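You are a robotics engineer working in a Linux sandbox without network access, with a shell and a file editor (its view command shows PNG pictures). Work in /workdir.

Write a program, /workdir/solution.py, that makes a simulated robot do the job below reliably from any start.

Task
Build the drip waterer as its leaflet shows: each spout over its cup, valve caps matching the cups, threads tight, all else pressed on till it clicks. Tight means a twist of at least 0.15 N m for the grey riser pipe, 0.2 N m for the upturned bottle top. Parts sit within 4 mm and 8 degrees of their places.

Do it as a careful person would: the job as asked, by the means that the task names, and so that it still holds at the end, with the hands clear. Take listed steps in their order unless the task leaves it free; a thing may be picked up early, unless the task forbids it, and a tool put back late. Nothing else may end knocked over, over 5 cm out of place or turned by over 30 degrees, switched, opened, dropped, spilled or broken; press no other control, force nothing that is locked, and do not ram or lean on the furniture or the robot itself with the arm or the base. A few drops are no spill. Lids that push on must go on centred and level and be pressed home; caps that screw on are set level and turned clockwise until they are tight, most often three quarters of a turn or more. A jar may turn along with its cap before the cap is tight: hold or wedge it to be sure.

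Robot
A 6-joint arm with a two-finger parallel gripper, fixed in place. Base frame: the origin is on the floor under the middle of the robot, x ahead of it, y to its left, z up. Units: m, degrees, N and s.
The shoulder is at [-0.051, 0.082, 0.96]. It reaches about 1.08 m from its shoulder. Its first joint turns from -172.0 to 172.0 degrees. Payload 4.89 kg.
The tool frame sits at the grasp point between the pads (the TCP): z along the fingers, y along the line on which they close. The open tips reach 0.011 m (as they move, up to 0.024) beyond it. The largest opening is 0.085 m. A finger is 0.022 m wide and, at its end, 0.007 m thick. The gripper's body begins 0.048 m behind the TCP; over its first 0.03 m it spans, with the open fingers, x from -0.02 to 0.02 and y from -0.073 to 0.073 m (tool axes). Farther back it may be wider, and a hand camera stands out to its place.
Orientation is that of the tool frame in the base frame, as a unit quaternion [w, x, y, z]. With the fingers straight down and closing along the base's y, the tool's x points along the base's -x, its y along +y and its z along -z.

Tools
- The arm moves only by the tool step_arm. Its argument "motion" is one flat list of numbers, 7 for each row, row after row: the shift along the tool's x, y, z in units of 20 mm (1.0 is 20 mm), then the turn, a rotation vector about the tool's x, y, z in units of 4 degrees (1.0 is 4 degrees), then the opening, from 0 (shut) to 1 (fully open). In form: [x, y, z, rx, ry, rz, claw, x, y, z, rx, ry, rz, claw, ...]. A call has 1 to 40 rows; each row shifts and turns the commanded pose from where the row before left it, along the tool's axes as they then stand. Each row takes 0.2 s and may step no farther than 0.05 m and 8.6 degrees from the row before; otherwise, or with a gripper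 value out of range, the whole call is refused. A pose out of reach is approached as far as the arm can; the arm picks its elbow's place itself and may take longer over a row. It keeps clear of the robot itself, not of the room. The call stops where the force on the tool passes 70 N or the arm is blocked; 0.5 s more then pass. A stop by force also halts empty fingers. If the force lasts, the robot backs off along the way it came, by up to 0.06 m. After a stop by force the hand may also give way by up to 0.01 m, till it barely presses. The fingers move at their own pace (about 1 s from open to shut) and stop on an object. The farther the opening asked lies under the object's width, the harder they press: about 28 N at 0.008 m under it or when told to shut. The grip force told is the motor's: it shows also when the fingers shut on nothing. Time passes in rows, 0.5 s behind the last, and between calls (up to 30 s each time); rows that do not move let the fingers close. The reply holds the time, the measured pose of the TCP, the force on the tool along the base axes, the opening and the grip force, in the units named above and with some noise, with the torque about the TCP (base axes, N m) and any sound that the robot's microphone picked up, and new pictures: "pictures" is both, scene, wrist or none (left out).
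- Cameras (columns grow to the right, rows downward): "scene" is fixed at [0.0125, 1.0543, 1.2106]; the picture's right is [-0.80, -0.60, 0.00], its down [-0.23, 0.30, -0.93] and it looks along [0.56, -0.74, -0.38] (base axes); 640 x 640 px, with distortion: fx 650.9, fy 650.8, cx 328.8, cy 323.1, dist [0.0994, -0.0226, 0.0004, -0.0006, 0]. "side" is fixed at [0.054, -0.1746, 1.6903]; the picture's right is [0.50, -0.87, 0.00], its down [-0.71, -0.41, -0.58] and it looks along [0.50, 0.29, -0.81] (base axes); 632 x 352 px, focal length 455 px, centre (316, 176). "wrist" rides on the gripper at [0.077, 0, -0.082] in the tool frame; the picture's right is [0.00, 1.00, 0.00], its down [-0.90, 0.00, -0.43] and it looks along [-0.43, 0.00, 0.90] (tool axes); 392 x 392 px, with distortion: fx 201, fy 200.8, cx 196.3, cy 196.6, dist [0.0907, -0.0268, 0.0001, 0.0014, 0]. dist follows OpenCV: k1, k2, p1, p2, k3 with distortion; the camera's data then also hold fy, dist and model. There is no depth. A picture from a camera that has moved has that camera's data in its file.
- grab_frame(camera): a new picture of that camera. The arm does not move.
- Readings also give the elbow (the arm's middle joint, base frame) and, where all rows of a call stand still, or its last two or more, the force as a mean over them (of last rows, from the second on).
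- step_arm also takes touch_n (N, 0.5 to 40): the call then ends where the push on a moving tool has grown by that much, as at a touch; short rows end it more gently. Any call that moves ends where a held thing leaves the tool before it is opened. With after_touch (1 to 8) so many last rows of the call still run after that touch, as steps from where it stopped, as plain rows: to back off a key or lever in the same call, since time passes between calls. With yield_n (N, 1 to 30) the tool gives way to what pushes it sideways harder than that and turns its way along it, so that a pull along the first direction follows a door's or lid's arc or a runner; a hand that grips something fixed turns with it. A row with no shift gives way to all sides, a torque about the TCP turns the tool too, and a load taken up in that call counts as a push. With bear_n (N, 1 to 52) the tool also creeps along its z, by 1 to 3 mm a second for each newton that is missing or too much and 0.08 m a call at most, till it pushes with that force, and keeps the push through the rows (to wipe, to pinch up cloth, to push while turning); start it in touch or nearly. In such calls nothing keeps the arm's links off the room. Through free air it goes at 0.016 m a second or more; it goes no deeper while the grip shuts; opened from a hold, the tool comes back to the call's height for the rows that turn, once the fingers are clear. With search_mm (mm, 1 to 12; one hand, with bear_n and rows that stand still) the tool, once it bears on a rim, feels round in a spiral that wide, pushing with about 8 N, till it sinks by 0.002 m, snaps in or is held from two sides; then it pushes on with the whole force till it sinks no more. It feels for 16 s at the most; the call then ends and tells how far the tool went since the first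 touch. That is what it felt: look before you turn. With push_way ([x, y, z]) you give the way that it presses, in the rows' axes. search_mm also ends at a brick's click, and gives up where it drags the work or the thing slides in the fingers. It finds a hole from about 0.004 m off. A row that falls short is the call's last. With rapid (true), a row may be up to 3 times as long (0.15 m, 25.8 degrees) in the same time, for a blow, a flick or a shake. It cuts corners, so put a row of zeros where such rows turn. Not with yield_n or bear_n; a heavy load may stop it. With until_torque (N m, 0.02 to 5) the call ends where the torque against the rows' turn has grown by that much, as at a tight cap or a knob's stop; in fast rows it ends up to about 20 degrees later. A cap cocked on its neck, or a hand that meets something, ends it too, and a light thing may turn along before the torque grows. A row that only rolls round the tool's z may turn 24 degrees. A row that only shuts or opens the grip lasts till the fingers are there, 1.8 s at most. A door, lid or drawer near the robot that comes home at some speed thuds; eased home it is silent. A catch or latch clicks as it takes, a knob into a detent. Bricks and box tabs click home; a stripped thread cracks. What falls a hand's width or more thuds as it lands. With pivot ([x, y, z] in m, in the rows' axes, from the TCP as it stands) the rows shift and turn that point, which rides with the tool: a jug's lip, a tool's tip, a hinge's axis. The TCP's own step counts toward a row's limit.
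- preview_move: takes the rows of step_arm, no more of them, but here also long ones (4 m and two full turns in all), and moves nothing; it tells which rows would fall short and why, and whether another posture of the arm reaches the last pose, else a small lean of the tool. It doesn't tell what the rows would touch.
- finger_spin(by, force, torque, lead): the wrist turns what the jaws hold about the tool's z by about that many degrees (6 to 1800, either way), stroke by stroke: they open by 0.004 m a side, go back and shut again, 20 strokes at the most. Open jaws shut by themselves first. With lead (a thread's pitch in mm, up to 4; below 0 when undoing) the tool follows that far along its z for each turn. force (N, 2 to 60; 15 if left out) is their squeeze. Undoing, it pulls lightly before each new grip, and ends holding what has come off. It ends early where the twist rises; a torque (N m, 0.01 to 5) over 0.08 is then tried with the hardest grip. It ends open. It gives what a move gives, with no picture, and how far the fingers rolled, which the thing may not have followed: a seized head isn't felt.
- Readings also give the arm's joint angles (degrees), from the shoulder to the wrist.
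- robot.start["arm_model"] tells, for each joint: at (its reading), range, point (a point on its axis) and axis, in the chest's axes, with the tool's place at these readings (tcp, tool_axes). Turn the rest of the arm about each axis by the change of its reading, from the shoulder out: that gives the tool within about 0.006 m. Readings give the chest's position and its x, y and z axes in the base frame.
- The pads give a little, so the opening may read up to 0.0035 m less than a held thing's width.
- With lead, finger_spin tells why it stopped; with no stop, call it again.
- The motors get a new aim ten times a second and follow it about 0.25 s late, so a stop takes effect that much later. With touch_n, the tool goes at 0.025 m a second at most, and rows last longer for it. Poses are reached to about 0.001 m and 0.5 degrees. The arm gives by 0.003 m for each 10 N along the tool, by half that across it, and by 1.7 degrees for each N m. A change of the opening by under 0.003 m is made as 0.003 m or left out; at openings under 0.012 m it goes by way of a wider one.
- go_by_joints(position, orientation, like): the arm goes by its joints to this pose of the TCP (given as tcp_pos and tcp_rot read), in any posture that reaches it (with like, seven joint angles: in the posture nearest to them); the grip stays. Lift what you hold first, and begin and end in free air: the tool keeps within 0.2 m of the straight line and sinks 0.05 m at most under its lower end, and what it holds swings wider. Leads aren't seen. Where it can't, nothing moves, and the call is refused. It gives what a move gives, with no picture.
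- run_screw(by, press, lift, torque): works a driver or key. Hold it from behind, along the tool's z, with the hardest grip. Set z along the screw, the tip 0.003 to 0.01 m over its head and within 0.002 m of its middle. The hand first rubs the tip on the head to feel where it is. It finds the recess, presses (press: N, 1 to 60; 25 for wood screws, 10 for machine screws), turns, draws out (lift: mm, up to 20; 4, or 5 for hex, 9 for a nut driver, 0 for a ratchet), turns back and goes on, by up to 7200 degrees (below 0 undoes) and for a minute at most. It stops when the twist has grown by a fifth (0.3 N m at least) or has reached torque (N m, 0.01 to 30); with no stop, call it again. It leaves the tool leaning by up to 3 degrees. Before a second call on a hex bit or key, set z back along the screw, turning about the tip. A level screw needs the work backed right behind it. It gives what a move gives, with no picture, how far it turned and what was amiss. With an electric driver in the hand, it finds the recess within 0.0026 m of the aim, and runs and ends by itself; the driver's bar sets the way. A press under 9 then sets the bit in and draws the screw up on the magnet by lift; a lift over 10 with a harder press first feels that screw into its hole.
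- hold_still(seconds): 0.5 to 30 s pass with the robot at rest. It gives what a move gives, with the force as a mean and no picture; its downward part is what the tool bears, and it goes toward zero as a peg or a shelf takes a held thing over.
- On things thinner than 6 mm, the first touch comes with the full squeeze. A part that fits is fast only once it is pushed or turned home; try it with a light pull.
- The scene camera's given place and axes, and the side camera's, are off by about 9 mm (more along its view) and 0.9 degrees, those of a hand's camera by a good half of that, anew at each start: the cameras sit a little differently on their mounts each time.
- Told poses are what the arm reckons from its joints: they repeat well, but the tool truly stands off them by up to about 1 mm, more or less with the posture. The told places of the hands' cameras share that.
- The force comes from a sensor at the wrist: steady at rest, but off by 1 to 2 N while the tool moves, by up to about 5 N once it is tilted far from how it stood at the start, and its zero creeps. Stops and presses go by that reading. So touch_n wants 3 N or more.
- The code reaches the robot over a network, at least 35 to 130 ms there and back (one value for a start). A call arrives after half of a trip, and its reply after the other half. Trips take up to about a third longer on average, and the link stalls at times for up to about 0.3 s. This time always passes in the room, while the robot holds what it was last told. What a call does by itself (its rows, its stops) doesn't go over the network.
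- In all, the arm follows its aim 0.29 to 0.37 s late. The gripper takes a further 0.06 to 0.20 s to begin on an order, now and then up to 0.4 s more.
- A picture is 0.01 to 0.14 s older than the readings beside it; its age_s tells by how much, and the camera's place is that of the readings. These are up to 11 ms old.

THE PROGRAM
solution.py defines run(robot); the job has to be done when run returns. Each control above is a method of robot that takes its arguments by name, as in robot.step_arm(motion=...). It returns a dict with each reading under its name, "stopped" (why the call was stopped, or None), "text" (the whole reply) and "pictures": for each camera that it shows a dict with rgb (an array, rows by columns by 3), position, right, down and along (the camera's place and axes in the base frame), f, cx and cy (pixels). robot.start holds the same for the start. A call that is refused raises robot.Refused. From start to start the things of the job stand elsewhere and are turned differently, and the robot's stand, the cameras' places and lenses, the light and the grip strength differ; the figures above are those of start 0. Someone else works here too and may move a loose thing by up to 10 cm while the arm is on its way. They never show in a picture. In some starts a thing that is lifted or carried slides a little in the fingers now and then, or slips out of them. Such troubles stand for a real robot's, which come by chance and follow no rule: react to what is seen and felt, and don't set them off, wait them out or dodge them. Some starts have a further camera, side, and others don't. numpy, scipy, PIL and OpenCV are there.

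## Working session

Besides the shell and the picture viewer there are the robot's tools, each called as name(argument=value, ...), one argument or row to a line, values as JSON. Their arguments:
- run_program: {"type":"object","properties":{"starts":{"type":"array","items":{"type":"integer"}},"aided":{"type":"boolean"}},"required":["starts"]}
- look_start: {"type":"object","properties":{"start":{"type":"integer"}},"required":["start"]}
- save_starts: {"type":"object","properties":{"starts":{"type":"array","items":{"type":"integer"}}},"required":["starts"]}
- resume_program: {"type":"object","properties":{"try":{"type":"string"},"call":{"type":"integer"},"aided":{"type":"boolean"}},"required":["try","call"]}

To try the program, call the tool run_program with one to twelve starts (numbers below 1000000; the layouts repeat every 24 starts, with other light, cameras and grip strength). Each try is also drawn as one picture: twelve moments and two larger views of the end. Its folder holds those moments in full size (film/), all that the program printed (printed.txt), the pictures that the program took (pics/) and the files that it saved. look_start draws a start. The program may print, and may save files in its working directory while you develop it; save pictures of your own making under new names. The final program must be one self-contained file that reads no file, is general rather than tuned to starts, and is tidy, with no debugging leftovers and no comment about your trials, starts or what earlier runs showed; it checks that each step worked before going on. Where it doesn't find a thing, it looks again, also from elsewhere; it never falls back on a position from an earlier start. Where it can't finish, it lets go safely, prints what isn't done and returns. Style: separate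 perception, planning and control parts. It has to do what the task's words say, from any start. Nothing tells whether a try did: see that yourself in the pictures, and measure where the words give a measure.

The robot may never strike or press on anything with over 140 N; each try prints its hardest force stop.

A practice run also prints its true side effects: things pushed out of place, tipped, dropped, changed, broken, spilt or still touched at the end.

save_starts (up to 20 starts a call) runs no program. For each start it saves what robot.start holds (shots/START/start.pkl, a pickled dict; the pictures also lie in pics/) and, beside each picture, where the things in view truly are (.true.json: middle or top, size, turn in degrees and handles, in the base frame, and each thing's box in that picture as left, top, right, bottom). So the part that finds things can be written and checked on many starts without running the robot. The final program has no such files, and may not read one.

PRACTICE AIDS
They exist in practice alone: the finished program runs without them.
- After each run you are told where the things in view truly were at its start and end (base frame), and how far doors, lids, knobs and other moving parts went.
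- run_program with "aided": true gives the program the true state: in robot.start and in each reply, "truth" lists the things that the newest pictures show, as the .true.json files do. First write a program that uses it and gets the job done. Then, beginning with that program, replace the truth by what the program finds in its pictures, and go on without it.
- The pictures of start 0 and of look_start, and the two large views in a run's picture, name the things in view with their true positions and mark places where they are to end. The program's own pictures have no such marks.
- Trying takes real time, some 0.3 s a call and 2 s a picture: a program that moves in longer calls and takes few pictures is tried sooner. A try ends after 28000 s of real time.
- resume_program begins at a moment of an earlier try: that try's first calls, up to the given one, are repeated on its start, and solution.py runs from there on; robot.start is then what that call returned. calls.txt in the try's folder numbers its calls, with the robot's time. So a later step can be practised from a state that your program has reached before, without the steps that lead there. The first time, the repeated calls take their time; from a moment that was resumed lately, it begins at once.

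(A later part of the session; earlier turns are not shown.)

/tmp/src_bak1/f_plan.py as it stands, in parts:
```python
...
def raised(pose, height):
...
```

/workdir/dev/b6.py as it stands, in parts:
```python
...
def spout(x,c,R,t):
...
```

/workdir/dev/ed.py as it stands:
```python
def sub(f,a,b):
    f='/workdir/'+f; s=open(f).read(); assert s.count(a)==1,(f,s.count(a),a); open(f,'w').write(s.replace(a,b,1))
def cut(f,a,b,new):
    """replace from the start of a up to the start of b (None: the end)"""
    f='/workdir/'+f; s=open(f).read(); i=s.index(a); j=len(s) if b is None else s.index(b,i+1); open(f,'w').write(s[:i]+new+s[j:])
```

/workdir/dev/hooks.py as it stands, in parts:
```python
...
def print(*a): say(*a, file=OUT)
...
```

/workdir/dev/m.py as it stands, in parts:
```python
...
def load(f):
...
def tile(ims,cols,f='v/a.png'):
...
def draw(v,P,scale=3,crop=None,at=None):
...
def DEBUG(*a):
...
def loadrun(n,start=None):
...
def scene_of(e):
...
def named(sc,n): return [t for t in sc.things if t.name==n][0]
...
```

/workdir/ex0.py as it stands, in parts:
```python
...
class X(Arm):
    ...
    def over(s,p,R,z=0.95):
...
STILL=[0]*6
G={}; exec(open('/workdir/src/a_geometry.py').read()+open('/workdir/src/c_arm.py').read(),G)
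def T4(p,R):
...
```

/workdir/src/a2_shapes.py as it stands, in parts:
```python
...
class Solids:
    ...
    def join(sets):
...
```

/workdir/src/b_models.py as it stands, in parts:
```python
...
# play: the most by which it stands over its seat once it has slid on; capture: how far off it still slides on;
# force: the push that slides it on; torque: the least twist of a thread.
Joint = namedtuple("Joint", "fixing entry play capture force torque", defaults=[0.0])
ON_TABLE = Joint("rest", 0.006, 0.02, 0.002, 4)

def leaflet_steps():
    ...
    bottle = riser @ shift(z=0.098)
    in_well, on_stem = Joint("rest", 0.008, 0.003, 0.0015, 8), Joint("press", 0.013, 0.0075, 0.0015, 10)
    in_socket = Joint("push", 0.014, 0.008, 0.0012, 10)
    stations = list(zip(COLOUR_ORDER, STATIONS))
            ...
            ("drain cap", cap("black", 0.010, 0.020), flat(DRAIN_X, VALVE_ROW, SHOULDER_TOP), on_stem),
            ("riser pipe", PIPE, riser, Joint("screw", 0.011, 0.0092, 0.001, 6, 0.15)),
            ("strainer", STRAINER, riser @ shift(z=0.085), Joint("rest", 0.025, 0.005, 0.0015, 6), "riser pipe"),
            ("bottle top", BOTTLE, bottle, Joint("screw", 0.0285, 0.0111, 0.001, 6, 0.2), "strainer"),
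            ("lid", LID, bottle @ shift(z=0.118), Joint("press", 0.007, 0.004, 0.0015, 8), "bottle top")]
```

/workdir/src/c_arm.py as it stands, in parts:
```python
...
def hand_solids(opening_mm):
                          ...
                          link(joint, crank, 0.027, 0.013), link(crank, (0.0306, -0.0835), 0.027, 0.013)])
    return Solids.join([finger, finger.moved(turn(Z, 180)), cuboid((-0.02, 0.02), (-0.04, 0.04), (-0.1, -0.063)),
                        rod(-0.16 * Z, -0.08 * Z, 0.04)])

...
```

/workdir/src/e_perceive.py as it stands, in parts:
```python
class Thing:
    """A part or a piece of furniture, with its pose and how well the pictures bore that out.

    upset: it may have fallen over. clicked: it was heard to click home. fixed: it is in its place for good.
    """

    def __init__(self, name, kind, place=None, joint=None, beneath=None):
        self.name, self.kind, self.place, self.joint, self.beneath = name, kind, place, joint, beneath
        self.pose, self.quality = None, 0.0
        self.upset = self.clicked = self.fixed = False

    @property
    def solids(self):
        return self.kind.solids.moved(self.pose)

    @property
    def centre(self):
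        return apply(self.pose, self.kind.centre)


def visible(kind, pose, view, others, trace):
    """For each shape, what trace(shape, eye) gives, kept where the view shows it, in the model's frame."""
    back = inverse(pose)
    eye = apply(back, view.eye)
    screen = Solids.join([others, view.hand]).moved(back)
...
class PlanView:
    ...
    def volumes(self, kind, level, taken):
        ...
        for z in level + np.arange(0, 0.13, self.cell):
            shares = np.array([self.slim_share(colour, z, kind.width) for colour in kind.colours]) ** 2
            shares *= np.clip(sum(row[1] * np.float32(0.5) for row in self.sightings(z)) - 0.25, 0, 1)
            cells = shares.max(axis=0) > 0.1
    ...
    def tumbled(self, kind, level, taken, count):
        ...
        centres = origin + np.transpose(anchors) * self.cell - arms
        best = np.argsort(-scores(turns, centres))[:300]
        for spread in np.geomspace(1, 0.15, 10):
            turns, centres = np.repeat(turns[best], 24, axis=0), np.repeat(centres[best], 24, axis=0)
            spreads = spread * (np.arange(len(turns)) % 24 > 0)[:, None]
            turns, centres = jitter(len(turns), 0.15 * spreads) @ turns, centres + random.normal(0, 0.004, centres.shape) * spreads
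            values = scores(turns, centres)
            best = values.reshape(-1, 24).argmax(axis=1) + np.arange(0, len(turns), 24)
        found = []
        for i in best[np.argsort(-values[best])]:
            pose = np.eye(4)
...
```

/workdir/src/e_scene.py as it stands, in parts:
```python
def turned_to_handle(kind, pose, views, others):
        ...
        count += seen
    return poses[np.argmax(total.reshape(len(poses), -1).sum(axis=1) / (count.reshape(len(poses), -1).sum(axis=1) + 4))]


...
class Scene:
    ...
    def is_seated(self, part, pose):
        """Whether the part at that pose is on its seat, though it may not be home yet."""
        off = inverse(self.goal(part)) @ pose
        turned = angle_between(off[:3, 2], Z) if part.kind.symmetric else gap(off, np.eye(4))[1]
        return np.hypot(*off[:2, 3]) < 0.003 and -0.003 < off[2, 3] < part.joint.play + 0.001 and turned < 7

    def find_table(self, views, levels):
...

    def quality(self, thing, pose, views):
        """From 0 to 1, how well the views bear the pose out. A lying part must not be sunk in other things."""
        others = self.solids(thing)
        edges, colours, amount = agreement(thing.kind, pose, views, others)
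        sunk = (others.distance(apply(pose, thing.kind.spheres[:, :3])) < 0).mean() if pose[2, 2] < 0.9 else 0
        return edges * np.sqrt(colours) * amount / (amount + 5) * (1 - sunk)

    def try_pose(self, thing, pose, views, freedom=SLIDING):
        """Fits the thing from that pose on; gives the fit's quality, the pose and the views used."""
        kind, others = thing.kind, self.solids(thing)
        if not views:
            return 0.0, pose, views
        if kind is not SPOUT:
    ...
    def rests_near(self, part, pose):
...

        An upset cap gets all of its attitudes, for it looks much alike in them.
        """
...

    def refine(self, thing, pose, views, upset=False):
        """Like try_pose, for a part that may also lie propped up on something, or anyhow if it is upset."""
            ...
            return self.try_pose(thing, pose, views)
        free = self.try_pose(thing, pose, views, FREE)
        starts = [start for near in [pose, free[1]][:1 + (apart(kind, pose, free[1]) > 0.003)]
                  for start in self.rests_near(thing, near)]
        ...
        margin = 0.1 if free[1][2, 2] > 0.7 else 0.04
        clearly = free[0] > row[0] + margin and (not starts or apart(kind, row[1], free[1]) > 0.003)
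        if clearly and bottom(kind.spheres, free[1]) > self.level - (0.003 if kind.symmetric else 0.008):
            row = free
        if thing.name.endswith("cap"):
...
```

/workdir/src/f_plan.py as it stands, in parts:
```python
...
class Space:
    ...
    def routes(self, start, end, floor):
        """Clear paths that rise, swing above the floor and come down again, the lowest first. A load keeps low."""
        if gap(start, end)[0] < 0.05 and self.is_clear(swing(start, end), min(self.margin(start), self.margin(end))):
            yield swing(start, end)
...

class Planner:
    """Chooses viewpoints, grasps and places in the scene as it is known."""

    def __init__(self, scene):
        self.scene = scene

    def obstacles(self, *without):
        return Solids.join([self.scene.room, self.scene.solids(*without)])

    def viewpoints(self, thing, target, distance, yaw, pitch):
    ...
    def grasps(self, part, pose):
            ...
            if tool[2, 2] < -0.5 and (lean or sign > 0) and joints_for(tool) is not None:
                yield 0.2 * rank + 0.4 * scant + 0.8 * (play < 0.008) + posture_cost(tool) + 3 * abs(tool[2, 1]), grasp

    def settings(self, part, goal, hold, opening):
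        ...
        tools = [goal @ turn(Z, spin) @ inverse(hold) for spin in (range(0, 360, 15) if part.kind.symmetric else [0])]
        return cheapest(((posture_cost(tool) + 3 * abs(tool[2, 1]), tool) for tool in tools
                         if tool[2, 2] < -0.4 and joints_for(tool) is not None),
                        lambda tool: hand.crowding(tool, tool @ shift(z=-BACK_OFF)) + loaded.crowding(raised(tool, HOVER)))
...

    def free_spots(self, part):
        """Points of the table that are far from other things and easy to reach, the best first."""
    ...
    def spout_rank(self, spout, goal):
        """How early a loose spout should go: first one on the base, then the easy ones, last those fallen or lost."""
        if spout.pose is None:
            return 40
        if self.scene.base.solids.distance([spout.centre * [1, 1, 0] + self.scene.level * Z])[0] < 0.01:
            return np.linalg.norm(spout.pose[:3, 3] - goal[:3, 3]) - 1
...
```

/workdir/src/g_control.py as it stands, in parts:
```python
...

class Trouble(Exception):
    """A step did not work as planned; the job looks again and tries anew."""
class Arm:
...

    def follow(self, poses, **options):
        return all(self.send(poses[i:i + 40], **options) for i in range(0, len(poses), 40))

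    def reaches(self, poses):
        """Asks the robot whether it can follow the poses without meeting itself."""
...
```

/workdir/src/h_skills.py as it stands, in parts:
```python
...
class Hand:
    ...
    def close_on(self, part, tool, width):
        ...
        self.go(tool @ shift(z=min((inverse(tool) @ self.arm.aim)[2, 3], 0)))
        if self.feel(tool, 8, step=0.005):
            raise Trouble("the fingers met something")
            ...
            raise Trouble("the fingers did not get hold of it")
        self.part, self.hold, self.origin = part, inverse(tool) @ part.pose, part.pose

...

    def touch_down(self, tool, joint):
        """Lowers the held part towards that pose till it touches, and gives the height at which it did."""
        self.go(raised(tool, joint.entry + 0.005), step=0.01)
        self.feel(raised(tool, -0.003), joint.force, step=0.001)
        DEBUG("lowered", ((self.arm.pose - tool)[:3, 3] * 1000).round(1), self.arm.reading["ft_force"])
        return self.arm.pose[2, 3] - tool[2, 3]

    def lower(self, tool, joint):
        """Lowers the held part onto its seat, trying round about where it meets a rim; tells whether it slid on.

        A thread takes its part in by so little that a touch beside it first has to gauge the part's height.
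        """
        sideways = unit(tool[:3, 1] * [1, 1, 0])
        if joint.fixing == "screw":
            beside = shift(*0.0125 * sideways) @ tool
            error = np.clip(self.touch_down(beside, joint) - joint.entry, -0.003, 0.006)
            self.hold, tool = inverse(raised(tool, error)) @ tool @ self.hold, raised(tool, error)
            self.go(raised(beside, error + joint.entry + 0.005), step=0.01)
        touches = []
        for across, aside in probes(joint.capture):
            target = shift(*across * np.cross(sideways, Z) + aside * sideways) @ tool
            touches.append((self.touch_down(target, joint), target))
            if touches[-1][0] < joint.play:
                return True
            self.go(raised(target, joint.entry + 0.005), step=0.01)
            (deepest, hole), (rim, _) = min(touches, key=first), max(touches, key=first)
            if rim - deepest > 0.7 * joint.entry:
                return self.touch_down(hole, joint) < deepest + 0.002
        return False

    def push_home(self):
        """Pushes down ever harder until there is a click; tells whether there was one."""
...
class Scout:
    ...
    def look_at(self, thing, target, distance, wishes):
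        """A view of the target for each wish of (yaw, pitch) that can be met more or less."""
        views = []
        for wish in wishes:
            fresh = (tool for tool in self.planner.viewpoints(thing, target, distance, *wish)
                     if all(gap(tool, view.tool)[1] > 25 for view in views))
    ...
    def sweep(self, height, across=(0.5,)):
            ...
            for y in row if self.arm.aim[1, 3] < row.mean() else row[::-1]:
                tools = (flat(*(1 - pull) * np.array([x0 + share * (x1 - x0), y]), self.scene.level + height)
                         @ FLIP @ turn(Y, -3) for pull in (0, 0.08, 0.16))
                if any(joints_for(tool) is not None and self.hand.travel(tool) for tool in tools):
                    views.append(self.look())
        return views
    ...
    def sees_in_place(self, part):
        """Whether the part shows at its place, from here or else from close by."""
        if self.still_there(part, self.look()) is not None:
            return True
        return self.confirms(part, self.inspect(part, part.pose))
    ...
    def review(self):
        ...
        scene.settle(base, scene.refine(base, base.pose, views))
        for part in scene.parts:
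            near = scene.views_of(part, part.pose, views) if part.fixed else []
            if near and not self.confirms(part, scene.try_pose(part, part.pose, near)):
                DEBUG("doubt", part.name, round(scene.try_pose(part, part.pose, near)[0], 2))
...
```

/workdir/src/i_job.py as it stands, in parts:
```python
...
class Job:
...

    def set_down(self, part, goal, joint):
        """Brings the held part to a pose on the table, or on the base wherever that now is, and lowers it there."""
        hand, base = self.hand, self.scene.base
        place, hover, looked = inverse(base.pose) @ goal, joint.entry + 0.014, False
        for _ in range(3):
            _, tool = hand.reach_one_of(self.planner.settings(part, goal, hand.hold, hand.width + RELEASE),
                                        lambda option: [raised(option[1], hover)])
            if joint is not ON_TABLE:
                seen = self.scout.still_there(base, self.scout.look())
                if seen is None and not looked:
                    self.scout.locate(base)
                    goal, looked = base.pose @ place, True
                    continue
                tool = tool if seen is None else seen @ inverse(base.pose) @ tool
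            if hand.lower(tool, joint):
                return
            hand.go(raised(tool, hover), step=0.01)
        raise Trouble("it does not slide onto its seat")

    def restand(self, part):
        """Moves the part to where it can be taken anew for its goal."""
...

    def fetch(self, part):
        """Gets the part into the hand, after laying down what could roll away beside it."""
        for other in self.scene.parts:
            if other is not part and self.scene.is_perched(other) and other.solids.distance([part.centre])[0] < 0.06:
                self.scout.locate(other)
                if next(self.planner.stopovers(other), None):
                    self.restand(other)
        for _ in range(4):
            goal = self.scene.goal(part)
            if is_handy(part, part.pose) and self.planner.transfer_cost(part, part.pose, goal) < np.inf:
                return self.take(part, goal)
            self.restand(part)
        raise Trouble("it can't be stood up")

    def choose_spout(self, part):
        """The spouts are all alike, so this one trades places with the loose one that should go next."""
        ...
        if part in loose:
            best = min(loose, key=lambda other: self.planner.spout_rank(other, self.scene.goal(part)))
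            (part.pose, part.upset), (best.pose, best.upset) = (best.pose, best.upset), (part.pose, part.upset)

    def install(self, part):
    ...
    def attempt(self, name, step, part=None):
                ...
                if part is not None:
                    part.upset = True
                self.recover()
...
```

```bash
cd /workdir; python - <<'E'
exec(open('dev/ed.py').read())
cut('src/e_scene.py','    def quality(self','    def try_pose','''    def quality(self, thing, pose, views):
        """From 0 to 1, how well the views bear the pose out. A part must neither float nor be sunk in things."""
        kind, others = thing.kind, self.solids(thing)
        edges, colours, amount = agreement(kind, pose, views, others)
        quality = edges * np.sqrt(colours) * amount / (amount + 5)
        if thing.joint is None:
            return quality
        height, gaps = bottom(kind.spheres, pose) - self.level, others.distance(apply(pose, kind.spheres[:, :3]))
        resting = height > (-0.004 if kind.symmetric else -0.008) and min(height, *gaps - kind.spheres[:, 3]) < 0.008
        return quality * (1 if resting else 0.6) * (1 - (gaps < 0).mean() * (pose[2, 2] < 0.9))

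''')
sub('src/e_scene.py','''        clearly = free[0] > row[0] + margin and (not starts or apart(kind, row[1], free[1]) > 0.003)
        if clearly and bottom(kind.spheres, free[1]) > self.level - (0.003 if kind.symmetric else 0.008):
''','''        if free[0] > row[0] + margin and (not starts or apart(kind, row[1], free[1]) > 0.003):
''')
E
cat > dev/q21.py <<'E'
exec(open('/workdir/dev/m.py').read())
cam,L=loadrun(23,21); ims=[]
for a,b in ((452,460),(460,469),(469,478),(478,487)):
    es=[e for e in L if a<e['call']<=b]; sc=scene_of(es[0]); p=named(sc,"red cup's spout"); V=[e['view'] for e in es]
    q,P,vs=sc.search(p,sc.plan_view(V,0.003,p.centre,0.15),upset=True); print(q,apply(P,[0.0285,0,0.055]),angle_between(P[:3,2],Z))
    ims+=[draw(v,apply(P,outline(SPOUT,P,v,Solids())[0]),2,160) for v in V[:3]]
tile(ims,6)
E
python dev/q21.py; sed -n 184,202p src/a2_shapes.py; sed -n '/def spheres/,/^def /p' src/a2_shapes.py
```

```text
0.2732731360497525 [0.5074 0.4256 0.7749] 50.83023798072667
0.24364567300843443 [0.5409 0.4571 0.7786] 83.69490562013287
0.4059308115280616 [0.5071 0.4152 0.7591] 44.01117002824347
0.5460501303388101 [0.509  0.4076 0.7562] 38.06326911719232
class Tube:
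    """A round bar along a path of points."""

    def __init__(self, colour, path, radius, trust=1.0):
        self.colour, self.radius, self.trust = colour, radius, trust
        path = np.array(path, float)
        self.solids = Solids.join(rod(a, b, radius) for a, b in zip(path, path[1:]))
        self.points = np.concatenate([np.linspace(a, b, 2 * n + 1)[1::2] for a, b in zip(path, path[1:])
                                      for n in [int(np.clip(np.linalg.norm(b - a) / 0.004, 1, 24))]])
        self.tangents = unit(np.gradient(self.points, axis=0))

    def outline(self, eye):
        side = np.cross(self.tangents, unit(eye - self.points))
        keep = np.linalg.norm(side, axis=1) > 0.4
        points, tangents, side = self.points[keep], self.tangents[keep], unit(side[keep]) * self.radius
        return np.r_[points + side, points - side], np.r_[tangents, -tangents], np.full(2 * keep.sum(), self.trust)

    def skin(self, eye):
        return self.points + unit(eye - self.points) * self.radius
    def spheres(self):
        """Rows of centre and radius that fill the solids, for collision checks."""
        rows = []
        for pose, half, is_round in zip(self.poses, self.halves, self.is_round):
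            radius = max(half.min(), half.max() / 8)
            counts = np.ceil(np.maximum(half - radius, 0) / radius / 0.7 - 1e-6).astype(int) + 1
            grid = np.array(list(itertools.product(*(np.linspace(-1, 1, n) for n in counts))))
            grid *= np.maximum(half - radius, 0)
            if is_round:
                grid[:, :2] *= np.minimum(1, (half[0] - radius) / (np.hypot(*grid[:, :2].T) + 1e-9))[:, None]
            rows.append(np.c_[apply(pose, grid), np.full(len(grid), radius)])
        return np.concatenate(rows)


def bottom(spheres, pose):
```

View /workdir/v/a.png

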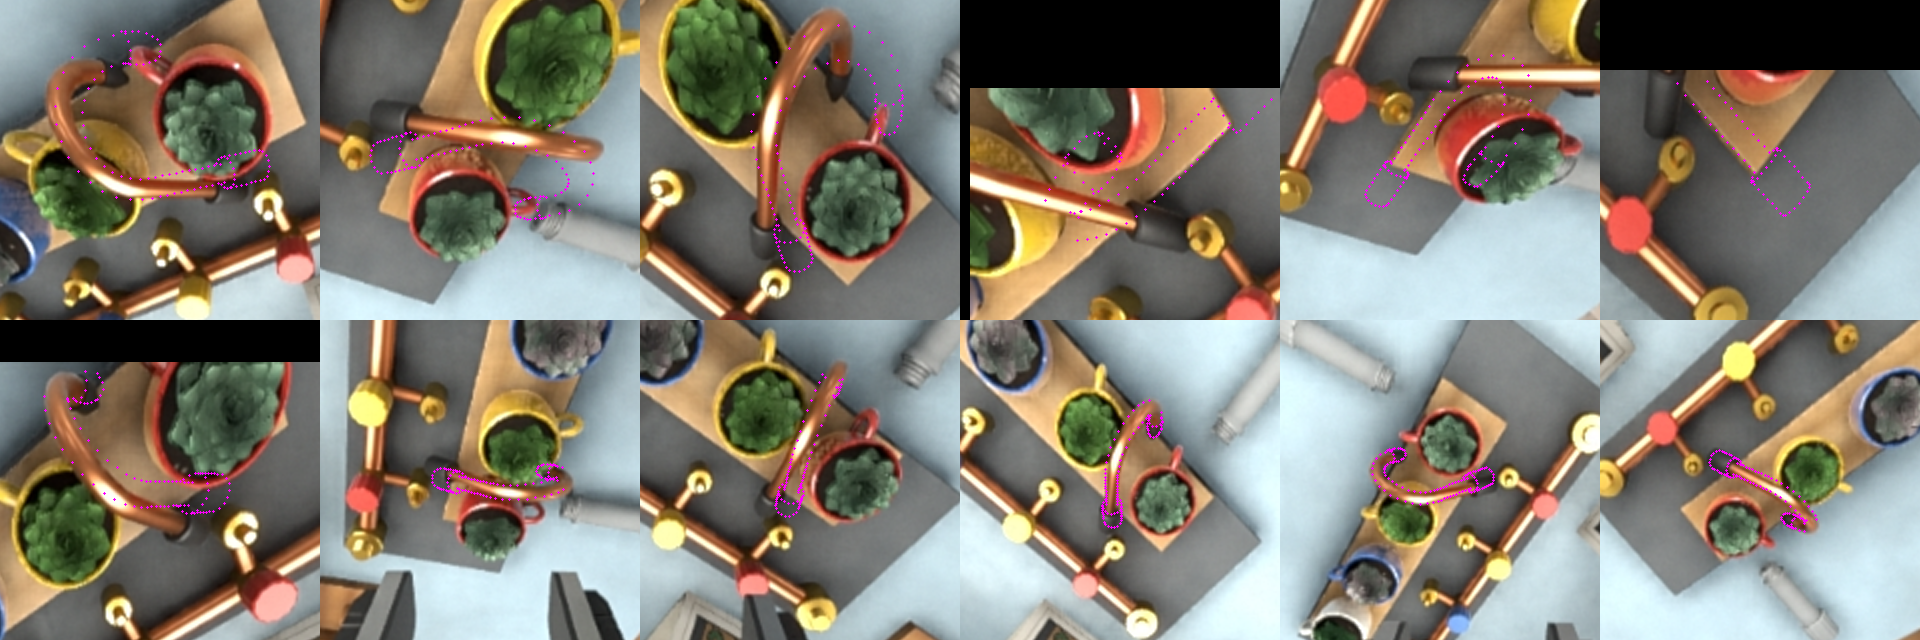

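```bash
cd /workdir; cat > dev/q22.py <<'E'
exec(open('/workdir/dev/m.py').read())
cam,L=loadrun(23,21); es=[e for e in L if 452<e['call']<=487]; sc=scene_of(es[0]); p=named(sc,"red cup's spout")
V=[e['view'] for e in es if e['call']>478]
import os
if not os.path.exists('/tmp/T21b.pkl'):
    q,P,vs=sc.search(p,sc.plan_view(V,0.003,p.centre,0.15),upset=True); V=[e['view'] for e in es if e['call']<=460]+V; rng=np.random.default_rng(0); best=(0,P)
    for i in range(40):
        c=shift(*apply(best[1],SPOUT.centre)); r=sc.try_pose(p,c@twist(rng.normal(0,1,6)*[.003,.003,.003,.1,.1,.1])@inverse(c)@best[1],V,FREE); best=max(best,r,key=first)
    print(best[0],apply(best[1],[0.0285,0,0.055]),angle_between(best[1][:3,2],Z)); pickle.dump(best[1],open('/tmp/T21b.pkl','wb'))
T=pickle.load(open('/tmp/T21b.pkl','rb'))
for a,b in ((452,460),(460,469),(469,478),(478,487)):
    V=[e['view'] for e in es if a<e['call']<=b]
    plan=sc.plan_view(V,0.003,p.centre,0.15); t0=time.time()
    found=plan.tumbled(SPOUT,sc.level,sc.solids(p),6)
    print('%.1fs'%(time.time()-t0),[(round(float(s),2),round(apart(SPOUT,P,T)*1000)) for s,P in found],'true q',round(sc.quality(p,T,V),2))
    vol=plan.volumes(SPOUT,sc.level,sc.solids(p)); o=plan.grid[0,0]+sc.level*Z
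    for sh in SPOUT.shapes:
        c=np.rint((apply(T,sh.solids.spheres()[:,:3])-o)/0.003).astype(int); print('   ',sh.colour,vol[(list(SPOUT.colours).index(sh.colour),*c.T)].round(1))
E
python dev/q22.py
```

```text
0.6515793230701278 [0.5108 0.4081 0.7639] 44.43902654968187
0.9s [(0.54, 115), (0.53, 26), (0.53, 123), (0.53, 114), (0.52, 142), (0.52, 42)] true q 0.68
    black [0.2 0.3]
    copper [1.  1.  1.  1.  1.  1.  0.6 0.  0.  0.1 0.1 1.  1.  1.  1.  1.  1.  1.  1.  1.  1.  1.  1. ]
    black [0.5 0.5 0.5 0.5 0.5 0.5 0.5 0.  0.  0.2 0.5 0.2 0. ]
0.9s [(0.47, 162), (0.46, 164), (0.46, 102), (0.45, 136), (0.44, 88), (0.44, 103)] true q 0.53
    black [0.  0.2]
    copper [0.2 0.7 0.2 0.  0.2 0.  0.2 0.  0.  0.2 0.2 0.  0.  0.  0.  0.  0.  0.  0.  0.  0.  0.2 0.2]
    black [0. 0. 0. 0. 0. 0. 0. 0. 0. 0. 0. 0. 0.]
1.0s [(0.68, 18), (0.58, 135), (0.54, 142), (0.54, 120), (0.53, 86), (0.53, 101)] true q 0.65
    black [0.1 0. ]
    copper [1.  1.  1.  1.  1.  0.9 1.  0.3 0.  0.  0.  1.  0.9 1.  1.  1.  1.  1.  1.  1.  1.  1.  1. ]
    black [0.3 0.3 0.3 0.3 0.3 0.3 0.3 0.  0.  0.  0.2 0.  0. ]
1.0s [(0.85, 18), (0.7, 27), (0.69, 103), (0.67, 121), (0.63, 115), (0.63, 105)] true q 0.61
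    black [0. 0.]
    copper [1.  1.  1.  1.  1.  0.6 0.5 0.  0.  0.1 0.1 1.  1.  1.  1.  1.  1.  1.  1.  1.  1.  1.  1. ]
    black [1.  1.  1.  1.  1.  1.  1.  0.  0.  1.  1.  1.  0.5]
```

```bash
cd /workdir; python - <<'E'
exec(open('dev/ed.py').read())
sub('src/e_perceive.py','''            shares = np.array([self.slim_share(colour, z, kind.width) for colour in kind.colours]) ** 2
''','''            shares = np.array([cv2.morphologyEx(self.slim_share(colour, z, kind.width), cv2.MORPH_CLOSE, None) ** 2
                               for colour in kind.colours])
''')
E
python dev/q22.py | grep -v black;  python - <<'E'
exec(open('/workdir/dev/ed.py').read())
sub('src/e_perceive.py','''        best = np.argsort(-scores(turns, centres))[:300]
        for spread in np.geomspace(1, 0.15, 10):
            turns, centres = np.repeat(turns[best], 24, axis=0), np.repeat(centres[best], 24, axis=0)
            spreads = spread * (np.arange(len(turns)) % 24 > 0)[:, None]
            turns, centres = jitter(len(turns), 0.15 * spreads) @ turns, centres + random.normal(0, 0.004, centres.shape) * spreads
            values = scores(turns, centres)
            best = values.reshape(-1, 24).argmax(axis=1) + np.arange(0, len(turns), 24)
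''','''        best = np.argsort(-scores(turns, centres))[:1500]
        for spread in np.geomspace(1.5, 0.2, 20):
            turns, centres = np.repeat(turns[best], 24, axis=0), np.repeat(centres[best], 24, axis=0)
            spreads = spread * (np.arange(len(turns)) % 24 > 0)[:, None]
            turns = jitter(len(turns), 0.15 * spreads) @ turns
            centres += random.normal(0, 0.004, centres.shape) * spreads
            values = scores(turns, centres)
            best = values.reshape(-1, 24).argmax(axis=1) + np.arange(0, len(turns), 24)
            best = best[np.argsort(-values[best])[:int(0.88 * len(best))]]
''')
sub('src/e_perceive.py','for i in best[np.argsort(-values[best])]:','for i in best:')
E
python dev/q22.py | grep -v "^ "; python dev/q21.py
```

```text
1.0s [(0.58, 116), (0.56, 127), (0.56, 111), (0.55, 124), (0.55, 79), (0.53, 86)] true q 0.68
    copper [1.  1.  1.  1.  1.  1.  1.  0.4 0.4 0.4 0.4 1.  1.  1.  1.  1.  1.  1.  1.  1.  1.  1.  1. ]
0.8s [(0.51, 109), (0.49, 166), (0.49, 89), (0.48, 131), (0.48, 101), (0.48, 242)] true q 0.53
    copper [0.7 0.7 0.7 0.4 0.5 0.2 0.2 0.7 0.2 0.2 0.2 0.  0.  0.  0.  0.  0.  0.  0.  0.  0.  0.2 0.2]
0.9s [(0.62, 163), (0.58, 117), (0.54, 148), (0.54, 92), (0.54, 71), (0.54, 115)] true q 0.65
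    copper [1.  1.  1.  1.  1.  1.  1.  0.9 0.7 0.4 0.4 1.  1.  1.  1.  1.  1.  1.  1.  1.  1.  1.  1. ]
0.9s [(0.89, 26), (0.81, 35), (0.72, 116), (0.69, 120), (0.68, 111), (0.68, 105)] true q 0.61
    copper [1.  1.  1.  1.  1.  0.9 1.  0.1 0.1 0.1 0.1 1.  1.  1.  1.  1.  1.  1.  1.  1.  1.  1.  1. ]
1.2s [(0.84, 21), (0.66, 63), (0.6, 122), (0.58, 113), (0.58, 89), (0.58, 99)] true q 0.68
1.0s [(0.54, 107), (0.53, 108), (0.51, 244), (0.5, 94), (0.5, 90), (0.5, 129)] true q 0.53
1.2s [(0.84, 16), (0.65, 100), (0.62, 162), (0.6, 99), (0.6, 83), (0.59, 117)] true q 0.65
1.2s [(0.92, 21), (0.84, 14), (0.8, 34), (0.78, 96), (0.76, 117), (0.73, 117)] true q 0.61
0.34707365085327385 [0.5099 0.4169 0.7685] 49.51691021022733
0.26358289257782 [0.6846 0.5123 0.7956] 115.19871349779122
0.42667294297174857 [0.5089 0.4134 0.7652] 39.204250827474326
0.6143781478372614 [0.5105 0.4076 0.7651] 44.26313891401942
```

```bash
cd /workdir; python - <<'E'
exec(open('/workdir/dev/ed.py').read())
sub('src/e_scene.py','''        free = self.try_pose(thing, pose, views, FREE)
        starts''','''        free = self.fit_freely(thing, pose, views)
        starts''')
sub('src/e_scene.py','''    def refine(self''','''    def fit_freely(self, part, pose, views):
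        """Like try_pose in any attitude. A slim spout is easily missed, so a doubtful fit is shaken and done anew."""
        row, random = self.try_pose(part, pose, views, FREE), np.random.default_rng(0)
        for _ in range(30):
            if part.kind is not SPOUT or not 0.25 < row[0] < 0.6:
                break
            centre = shift(*apply(row[1], part.kind.centre))
            shaken = centre @ twist(random.normal(0, np.repeat([0.003, 0.1], 3))) @ inverse(centre) @ row[1]
            row = max(row, self.try_pose(part, shaken, views, FREE), key=first)
        return row

    def refine(self''')
E
time python dev/q21.py; python dev/t1.py spout | cut -c1-150
```

```text
0.3640942274022913 [0.5293 0.4218 0.8072] 67.12595015770106
0.29634298974056994 [0.6784 0.5158 0.7906] 120.70307198221175
0.6591160834874348 [0.5106 0.4085 0.764 ] 45.1623846545796
0.6143781478372614 [0.5105 0.4076 0.7651] 44.26313891401942
29 140 red cup's spout 0.61 (array([ 0.9089, -0.1244,  0.7435]), 106) ([0.822, -0.114, 0.787], 1, 176.0) ['thud'] 5.2s
29 240 blue cup's spout 0.66 (array([ 0.8078, -0.072 ,  0.7393]), 92) ([0.822, -0.114, 0.787], 1, 176.0) [] 3.0s
32 140 red cup's spout 0.76 (array([ 0.9436, -0.1114,  0.7882]), 0) ([0.944, -0.111, 0.787], 1, 170.0) [] 1.2s
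32 232 blue cup's spout 0.57 (array([ 0.7824, -0.0554,  0.7398]), 92) ([0.88, -0.104, 0.787], 2, 177.0) [] 2.6s
35 116 red cup's spout 0.64 (array([ 0.6763, -0.1077,  0.7392]), 92) ([0.634, -0.123, 0.787], 1, 178.0) [] 1.4s
35 218 blue cup's spout 0.68 (array([ 0.6008, -0.0958,  0.7415]), 85) ([0.514, -0.119, 0.787], 1, 178.0) [] 4.9s
38 116 red cup's spout 0.64 (array([ 0.8381, -0.06  ,  0.74  ]), 92) ([0.819, -0.107, 0.787], 1, -162.0) [] 1.3s
38 216 blue cup's spout 0.76 (array([ 0.7496, -0.0948,  0.7579]), 55) ([0.705, -0.144, 0.787], 1, -162.0) [] 5.6s
real	0m18.204s
user	0m19.493s
sys	0m0.304s
```

```bash
cd /workdir; python - <<'E'
exec(open('/workdir/dev/ed.py').read())
sub('src/e_scene.py','not 0.25 < row[0] < 0.6','not 0.15 < row[0] < 0.6')
# palm
sub('src/c_arm.py','(-0.1, -0.063))','(-0.1, -0.056))')
# densify
sub('src/g_control.py','''    def follow(self, poses, **options):
''','''    def follow(self, poses, **options):
        poses = [pose for a, b in zip([self.aim, *poses], poses)
                 for pose in (line(a, b) if np.greater(gap(a, b), LONGEST_ROW).any() else [b])]
''')
sub('src/g_control.py','''class Trouble(''','''LONGEST_ROW = (0.048, 8.4)


class Trouble(''')
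# routes
sub('src/f_plan.py','''        if gap(start, end)[0] < 0.05 and self.is_clear''','''        if self.gaps(end).min() < 0:
            return
        if gap(start, end)[0] < 0.05 and self.is_clear''')
sub('src/h_skills.py','''        views = []
        for share in across:
''','''        views, space = [], self.hand.space(MAX_OPENING)
        for share in across:
''')
sub('src/h_skills.py','''                tools = (flat(*(1 - pull) * np.array([x0 + share * (x1 - x0), y]), self.scene.level + height)
                         @ FLIP @ turn(Y, -3) for pull in (0, 0.08, 0.16))
                if any(joints_for(tool) is not None and self.hand.travel(tool) for tool in tools):
''','''                tools = (flat(*(1 - pull) * np.array([x0 + share * (x1 - x0), y]), self.scene.level + height + rise)
                         @ FLIP @ turn(Y, -3) for rise in (0, 0.14) for pull in (0, 0.08, 0.16))
                if any(space.gaps(tool).min() > 0.02 and self.hand.travel(tool) for tool in tools):
''')
# failures and shunned grasps
cut('src/e_perceive.py','    """A part or a piece','    @property\n    def solids','''    """A part or a piece of furniture, with its pose and how well the pictures bore that out.

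    clicked: it was heard to click home. fixed: it is in its place for good.
    failures: how often its handling went wrong. missed: the tool's poses at which the fingers failed to take it.
    """

    def __init__(self, name, kind, place=None, joint=None, beneath=None):
        self.name, self.kind, self.place, self.joint, self.beneath = name, kind, place, joint, beneath
        self.pose, self.quality = None, 0.0
        self.clicked = self.fixed = False
        self.failures, self.missed = 0, []

    def trade_with(self, twin):
        """Swaps what is known of two like parts; each keeps its name and its place in the waterer."""
        for field in ("pose", "quality", "failures", "missed"):
            vars(self)[field], vars(twin)[field] = vars(twin)[field], vars(self)[field]

    @property
    def upset(self):
        """Whether it may have fallen over."""
        return self.failures > 0

''')
sub('src/i_job.py','''            best = min(loose, key=lambda other: self.planner.spout_rank(other, self.scene.goal(part)))
            (part.pose, part.upset), (best.pose, best.upset) = (best.pose, best.upset), (part.pose, part.upset)
''','''            part.trade_with(min(loose, key=lambda other: self.planner.spout_rank(other, self.scene.goal(part))))
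''')
sub('src/i_job.py','part.upset = True','part.failures += 1')
sub('src/f_plan.py','''        if spout.pose is None:
            return 40
''','''        if spout.pose is None or spout.failures > 2:
            return 40 + spout.failures
''')
sub('src/f_plan.py','''                yield 0.2 * rank + 0.4 * scant + 0.8 * (play < 0.008) + posture_cost(tool) + 3 * abs(tool[2, 1]), grasp
''','''                misses = sum(np.less(gap(tool, missed), (0.005, 10)).all() for missed in part.missed)
                yield 0.2 * rank + 0.4 * scant + 0.8 * (play < 0.008) + 2 * misses + holding_cost(tool), grasp
''')
sub('src/f_plan.py','''        return cheapest(((posture_cost(tool) + 3 * abs(tool[2, 1]), tool) for tool in tools
''','''        return cheapest(((holding_cost(tool), tool) for tool in tools
''')
sub('src/f_plan.py','''class Planner:''','''def holding_cost(tool):
    """A part sits best between fingers that close along a level line."""
    return posture_cost(tool) + 3 * abs(tool[2, 1])


class Planner:''')
cut('src/h_skills.py','        if self.feel(tool, 8, step=0.005):','        self.part, self.hold, self.origin = part,','''        blocked = self.feel(tool, 8, step=0.005)
        self.width = 0.0 if blocked else self.arm.grip(0)
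        if abs(self.width - width) > 0.002 + 0.04 * width:
            part.missed.append(tool)
            raise Trouble("the fingers met something" if blocked else "the fingers did not get hold of it")
''')
# gauge
cut('src/h_skills.py','    def touch_down(self','    def push_home','''    def touch_down(self, tool, joint):
        """Lowers the held part towards that pose till it touches, and gives the height at which it did."""
        self.go(raised(tool, self.arm.aim[2, 3] - tool[2, 3]), step=0.01)
        self.feel(raised(tool, -0.003), joint.force, step=0.001)
        DEBUG("lowered", ((self.arm.pose - tool)[:3, 3] * 1000).round(1), self.arm.reading["ft_force"])
        return self.arm.pose[2, 3] - tool[2, 3]

    def rise(self, height):
        self.go(raised(self.arm.aim, height), step=0.01)

    def lower(self, tool, joint):
        """Lowers the held part onto its seat, trying round about where it meets a rim; tells whether it slid on.

        A touch beside the seat tells how far the part has slid in the fingers. It comes first at a thread, which
        takes its part in by little, and else only after a miss.
        """
        if joint.fixing != "screw":
            if self.touch_down(tool, joint) < joint.play:
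                return True
            self.rise(joint.entry + 0.002)
        sideways = unit(tool[:3, 1] * [1, 1, 0])
        slide = np.clip(self.touch_down(shift(*joint.rim * sideways) @ tool, joint) - joint.entry, -0.003, 0.014)
        if joint.fixing == "screw" or slide > 0.002:
            self.hold, tool = inverse(raised(tool, slide)) @ tool @ self.hold, raised(tool, slide)
        for across, aside in probes(joint.capture):
            self.rise(tool[2, 3] + joint.entry + 0.005 - self.arm.aim[2, 3])
            if self.touch_down(shift(*across * np.cross(sideways, Z) + aside * sideways) @ tool, joint) < joint.play:
                return True
        return False

''')
sub('src/b_models.py','''# force: the push that slides it on; torque: the least twist of a thread.
Joint = namedtuple("Joint", "fixing entry play capture force torque", defaults=[0.0])
ON_TABLE = Joint("rest", 0.006, 0.02, 0.002, 4)''','''# rim: how far off it rests squarely on the rim; force: the push that slides it on; torque: a thread's least twist.
Joint = namedtuple("Joint", "fixing entry play capture rim force torque", defaults=[0.0])
ON_TABLE = Joint("rest", 0.006, 0.02, 0.002, 0.0, 4)''')
sub('src/b_models.py','''Joint("rest", 0.008, 0.003, 0.0015, 8), Joint("press", 0.013, 0.0075, 0.0015, 10)''','''Joint("rest", 0.008, 0.003, 0.0015, 0.008, 8), Joint("press", 0.013, 0.0075, 0.0015, 0.006, 10)''')
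sub('src/b_models.py','Joint("push", 0.014, 0.008, 0.0012, 10)','Joint("push", 0.014, 0.008, 0.0012, 0.006, 10)')
sub('src/b_models.py','0.0092, 0.001, 6, 0.15','0.0092, 0.001, 0.0125, 6, 0.15')
sub('src/b_models.py','0.025, 0.005, 0.0015, 6)','0.025, 0.005, 0.0015, 0.009, 6)')
sub('src/b_models.py','0.0111, 0.001, 6, 0.2)','0.0111, 0.001, 0.0125, 6, 0.2)')
sub('src/b_models.py','0.007, 0.004, 0.0015, 8)','0.007, 0.004, 0.0015, 0.006, 8)')
cut('src/i_job.py','    def set_down(self','    def restand','''    def set_down(self, part, goal, joint):
        """Brings the held part to a pose on the table, or on the base wherever that now is, and lowers it there."""
        hand, base = self.hand, self.scene.base
        place, hover = inverse(base.pose) @ goal, joint.entry + 0.014
        for again in (False, True):
            _, tool = hand.reach_one_of(self.planner.settings(part, goal, hand.hold, hand.width + RELEASE),
                                        lambda option: [raised(option[1], hover)])
            if joint is not ON_TABLE:
                seen = self.scout.still_there(base, self.scout.look())
                if seen is None and not again:
                    self.scout.locate(base)
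                    goal = base.pose @ place
                    continue
                tool = tool if seen is None else seen @ inverse(base.pose) @ tool
            if hand.lower(tool, joint):
                return
            hand.rise(hover)
        raise Trouble("it does not slide onto its seat")

''')
# handle
sub('src/e_scene.py','''    return poses[np.argmax(total.reshape(len(poses), -1).sum(axis=1) / (count.reshape(len(poses), -1).sum(axis=1) + 4))]
''','''    share = total.reshape(len(poses), -1).sum(axis=1) / (count.reshape(len(poses), -1).sum(axis=1) + 4)
    return poses[np.argmax(share - 0.4 * (np.roll(share, 3) + np.roll(share, -3)))]
''')
# strainer attitudes
cut('src/e_scene.py','        An upset cap gets','    def fit_freely','''        A cap or the strainer gets all of its attitudes, for its stubby head looks much alike in them.
        """
        kind = part.kind
        head = kind.grips[0][0] * Z if kind is STRAINER else kind.centre
        for rest, _, _ in kind.rests[:2] if kind is not SPOUT else [(UPRIGHT, [], 0), kind.rests[0]]:
            up = pose[:3, :3] @ apply(turn(Z, heading(pose[2, :3]) - heading(rest[2, :3])), rest[2, :3])
            options = [turn(unit(np.cross(up, Z)), angle_between(up, Z)) @ pose] * (angle_between(up, Z) < 20)
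            if part.name.endswith("cap") or kind is STRAINER:
                options = [turn(Z, yaw) @ rest for yaw in range(0, 360 if kind is STRAINER else 180, 30)]
            for option in options if rest[2, 3] else options[:1]:
                option = shift(*apply(pose, head) - apply(option, head)) @ option
                drop = option[2, 3] - self.level - rest[2, 3]
                yield (raised(option, -drop), SLIDING) if abs(drop) < 0.004 else (option, LEVEL)

''')
# seated, review
sub('src/e_scene.py','''        return np.hypot(*off[:2, 3]) < 0.003 and -0.003 < off[2, 3] < part.joint.play + 0.001 and turned < 7
''','''        aside, askew = (0.0045, 8) if part.clicked or part.fixed else (0.003, 5)
        return np.hypot(*off[:2, 3]) < aside and -aside < off[2, 3] < part.joint.play + 0.001 and turned < askew
''')
sub('src/e_scene.py','''though it may not be home yet."""''','''though it may not be home yet; one that is gets more slack."""''')
sub('src/h_skills.py','''        """Whether the part shows at its place, from here or else from close by."""
        if self.still_there(part, self.look()) is not None:
''','''        """Whether the part shows at its place, from here or else from close by. A cup's handle needs the latter."""
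        if not part.name.endswith("cup") and self.still_there(part, self.look()) is not None:
''')
sub('src/h_skills.py','''        for part in scene.parts:
            near = scene.views_of(part, part.pose, views) if part.fixed else []
''','''        covered = [part.beneath for part in scene.parts if part.fixed]
        for part in scene.parts:
            near = scene.views_of(part, part.pose, views) if part.fixed and part.name not in covered else []
''')
# clear the way
sub('src/f_plan.py','''    def free_spots(self''','''    def effort(self, part, without=None):
        """The cost of the part's next move, if need be as though another part were not there."""
        planner, goal = Planner(self.scene, without), self.scene.goal(part)
        moves = planner.transfers(part, part.pose, goal) if is_handy(part, part.pose) else planner.picks(part, part.pose)
        return min(next(moves, [np.inf])[0], 10)

    def in_the_way(self, part):
        """The loose parts that should be moved first: those that could roll away, then one that crowds the hand."""
        places = [part.centre, self.scene.goal(part)[:3, 3]]
        near = [other for other in self.scene.parts if other.pose is not None and other is not part
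                and not other.fixed and other.kind is not SPOUT and other.solids.distance(places).min() < 0.12]
        yield from [other for other in near
                    if self.scene.is_perched(other) and other.solids.distance([part.centre])[0] < 0.06]
        if near and (effort := self.effort(part)) > 4:
            eased, other = min(((self.effort(part, other), other) for other in near), key=first)
            if eased < effort - 2:
                yield other

    def free_spots(self''')
sub('src/f_plan.py','''    def __init__(self, scene):
        self.scene = scene

    def obstacles(self, *without):
        return Solids.join([self.scene.room, self.scene.solids(*without)])
''','''    def __init__(self, scene, ignored=None):
        self.scene, self.ignored = scene, ignored

    def obstacles(self, *without):
        return Solids.join([self.scene.room, self.scene.solids(self.ignored, *without)])
''')
cut('src/i_job.py','    def fetch(self','    def choose_spout','''    def fetch(self, part):
        """Gets the part into the hand. A spout that has left its rack is first set true, for it sticks as it clicks."""
        for other in self.planner.in_the_way(part):
            self.scout.locate(other)
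            if next(self.planner.stopovers(other), None):
                self.restand(other)
        for turns in range(5):
            goal = self.scene.goal(part)
            askew = part.kind is SPOUT and not self.scene.is_on_rack(part) and gap(part.pose, goal)[1] > 3 * turns ** 0.5
            if is_handy(part, part.pose) and not askew and self.planner.transfer_cost(part, part.pose, goal) < np.inf:
                return self.take(part, goal)
            self.restand(part)
        raise Trouble("it can't be stood up")

''')
E
cat > dev/t9.py <<'E'
# effort of every part in surveyed scenes, and what would be moved first
exec(open('/workdir/dev/m.py').read())
for f in sys.argv[1:]:
    r,s=map(int,f.split(':')); cam,L=loadrun(r,s)
    e=[e for e in L if 'survey' not in e['by'] and e['poses'][-1] is not None and 'install' in e['by']][0]
    sc=scene_of(e); pl=Planner(sc); out=[]; t0=time.time()
    for p in sc.parts:
        if p.pose is None: out.append('?'); continue
        w=[o.name.split()[0] for o in pl.in_the_way(p)]; out.append('%.1f%s'%(pl.effort(p),'/'.join(['']+w))); p.pose=sc.goal(p); p.fixed=True
    print(f,round(heading(sc.base.pose[:3,0])),' '.join(out),'%.0fs'%(time.time()-t0),flush=True)
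E
ls -d runs/02[01]_* | sed 's#runs/0##; s#_start#:#' | tr '\n' ' '; (python dev/t9.py 23:19 23:18 23:17 23:21 23:22 &  python dev/t9.py 23:0 23:3 23:4 23:29 23:36; wait)
```

```text
20:1 20:2 20:3 20:4 21:10 21:11 21:12 21:13 21:14 21:15 21:16 21:5 21:6 21:7 21:8 21:9 23:19 -90 0.1 1.6 0.7 0.0 3.7 0.5 0.5 0.5 0.2 0.2 0.2 0.0 1.0 3.3 10.0 2.1 0.1 15s
23:0 -92 0.0 0.1 0.1 0.1 0.5 0.5 0.8 0.5 0.2 0.2 0.2 0.1 0.6 10.0 0.3 2.2 0.1 17s
23:3 -99 0.6 0.2 0.2 0.1 0.5 0.5 1.5 1.5 0.1 0.2 0.2 0.0 1.6 3.2 0.3 2.1 0.1 9s
23:18 -86 0.1 0.0 0.2 0.1 0.5 0.5 0.5 0.5 1.4 0.2 0.2 0.0 0.6 10.0 0.8 0.3 0.3 11s
23:17 -92 0.0 0.1 0.1 0.0 0.5 0.9 0.5 0.9 0.2 0.2 0.2 0.0 0.6 4.9 0.3 10.0 0.1 11s
23:4 -91 0.0 0.0 0.0 0.1 0.5 0.5 0.5 0.5 0.2 0.2 0.2 0.0 0.6 0.0 0.3 0.2 0.1 11s
23:29 -87 0.1 0.0 0.1 0.2 0.5 0.5 0.5 0.5 1.5 0.2 0.2 0.1 0.6 10.0 0.8/bottle 10.0 0.1 13s
23:21 -90 0.3 0.1/bottle 0.2 0.0 0.5 0.7 0.5 0.5 0.2 0.2 0.2 0.1 0.6 10.0 0.3 10.0 0.4 16s
23:36 -93 0.0 0.1 0.0 0.0 0.5 0.5 0.7 0.5 5.5 0.3 0.2 0.1 0.6 3.3 0.3 3.4 0.1 13s
23:22 -90 0.2 0.1 0.1 0.0 0.5 0.5 0.5 0.5 0.2 0.2 0.2 0.1 0.6 10.0 0.3 2.3 0.1 11s
```

```bash
cd /workdir; python - <<'E'
exec(open('/workdir/dev/ed.py').read())
cut('src/f_plan.py','    def effort(self','    def in_the_way','''    def effort(self, part, without=None):
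        """The cost of moving the part to its goal or else to a stopover, if need be without some other part."""
        planner = Planner(self.scene, without)
        straight = planner.transfer_cost(part, part.pose, self.scene.goal(part)) if is_handy(part, part.pose) else np.inf
        return straight if straight < 5 else min(5 + next(planner.picks(part, part.pose), [10])[0], straight)

''')
E
cat > dev/q23.py <<'E'
exec(open('/workdir/dev/m.py').read())
cam,L=loadrun(23,18); e=[e for e in L if e['call']>625][0]; sc=scene_of(e); pl=Planner(sc); p=named(sc,'strainer')
for o in sc.parts[:14]: o.fixed=True
print(pl.effort(p),[o.name for o in pl.in_the_way(p)],[(t.name,round(pl.effort(p,t),1)) for t in (sc.leaflet,sc.block,named(sc,'riser pipe'),named(sc,'bottle top'))])
E
python dev/q23.py; cat dev/t5.py | head -30
```

```text
15 ['bottle top'] [('leaflet', np.float64(6.3)), ('block', 15), ('riser pipe', np.float64(5.8)), ('bottle top', np.float64(7.0))]
exec(open('/workdir/dev/m.py').read())
exec(open('/workdir/dev/hooks.py').read().split('def true_centre')[1].join(['def true_centre','']).split('class Spy')[0])
for a in sys.argv[1:]:
    r,s=map(int,a.split(':'))
    cam,L=loadrun(r,s); n=[i for i,e in enumerate(L) if e['poses'][4] is not None][0]
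    TRUTH=[t for e in L[:n] for t in e['truth']]
    V=[e['view'] for e in L[:n]]; sc=Scene(); sc.level,sc.low,sc.high=L[n]['table']; sc.base.pose=L[n]['poses'][0]; sc.base.quality=sc.quality(sc.base,sc.base.pose,sc.views_of(sc.base,sc.base.pose,V))
    t0=time.time(); sc.find_things(V); print(s,'%.0fs'%(time.time()-t0),' '.join('%s %.2f'%(t.name.split()[-1][:3],t.quality) for t in sc.things),'block yaw',round(heading(sc.block.pose[:3,0])))
    for t in sc.parts:
        e=ERR(t,t.pose)
        if e and (e=='NONE' or max(abs(float(x)) for x in e.split('[')[1].split(']')[0].split())>2.5): print('    ',t.name,e)
```

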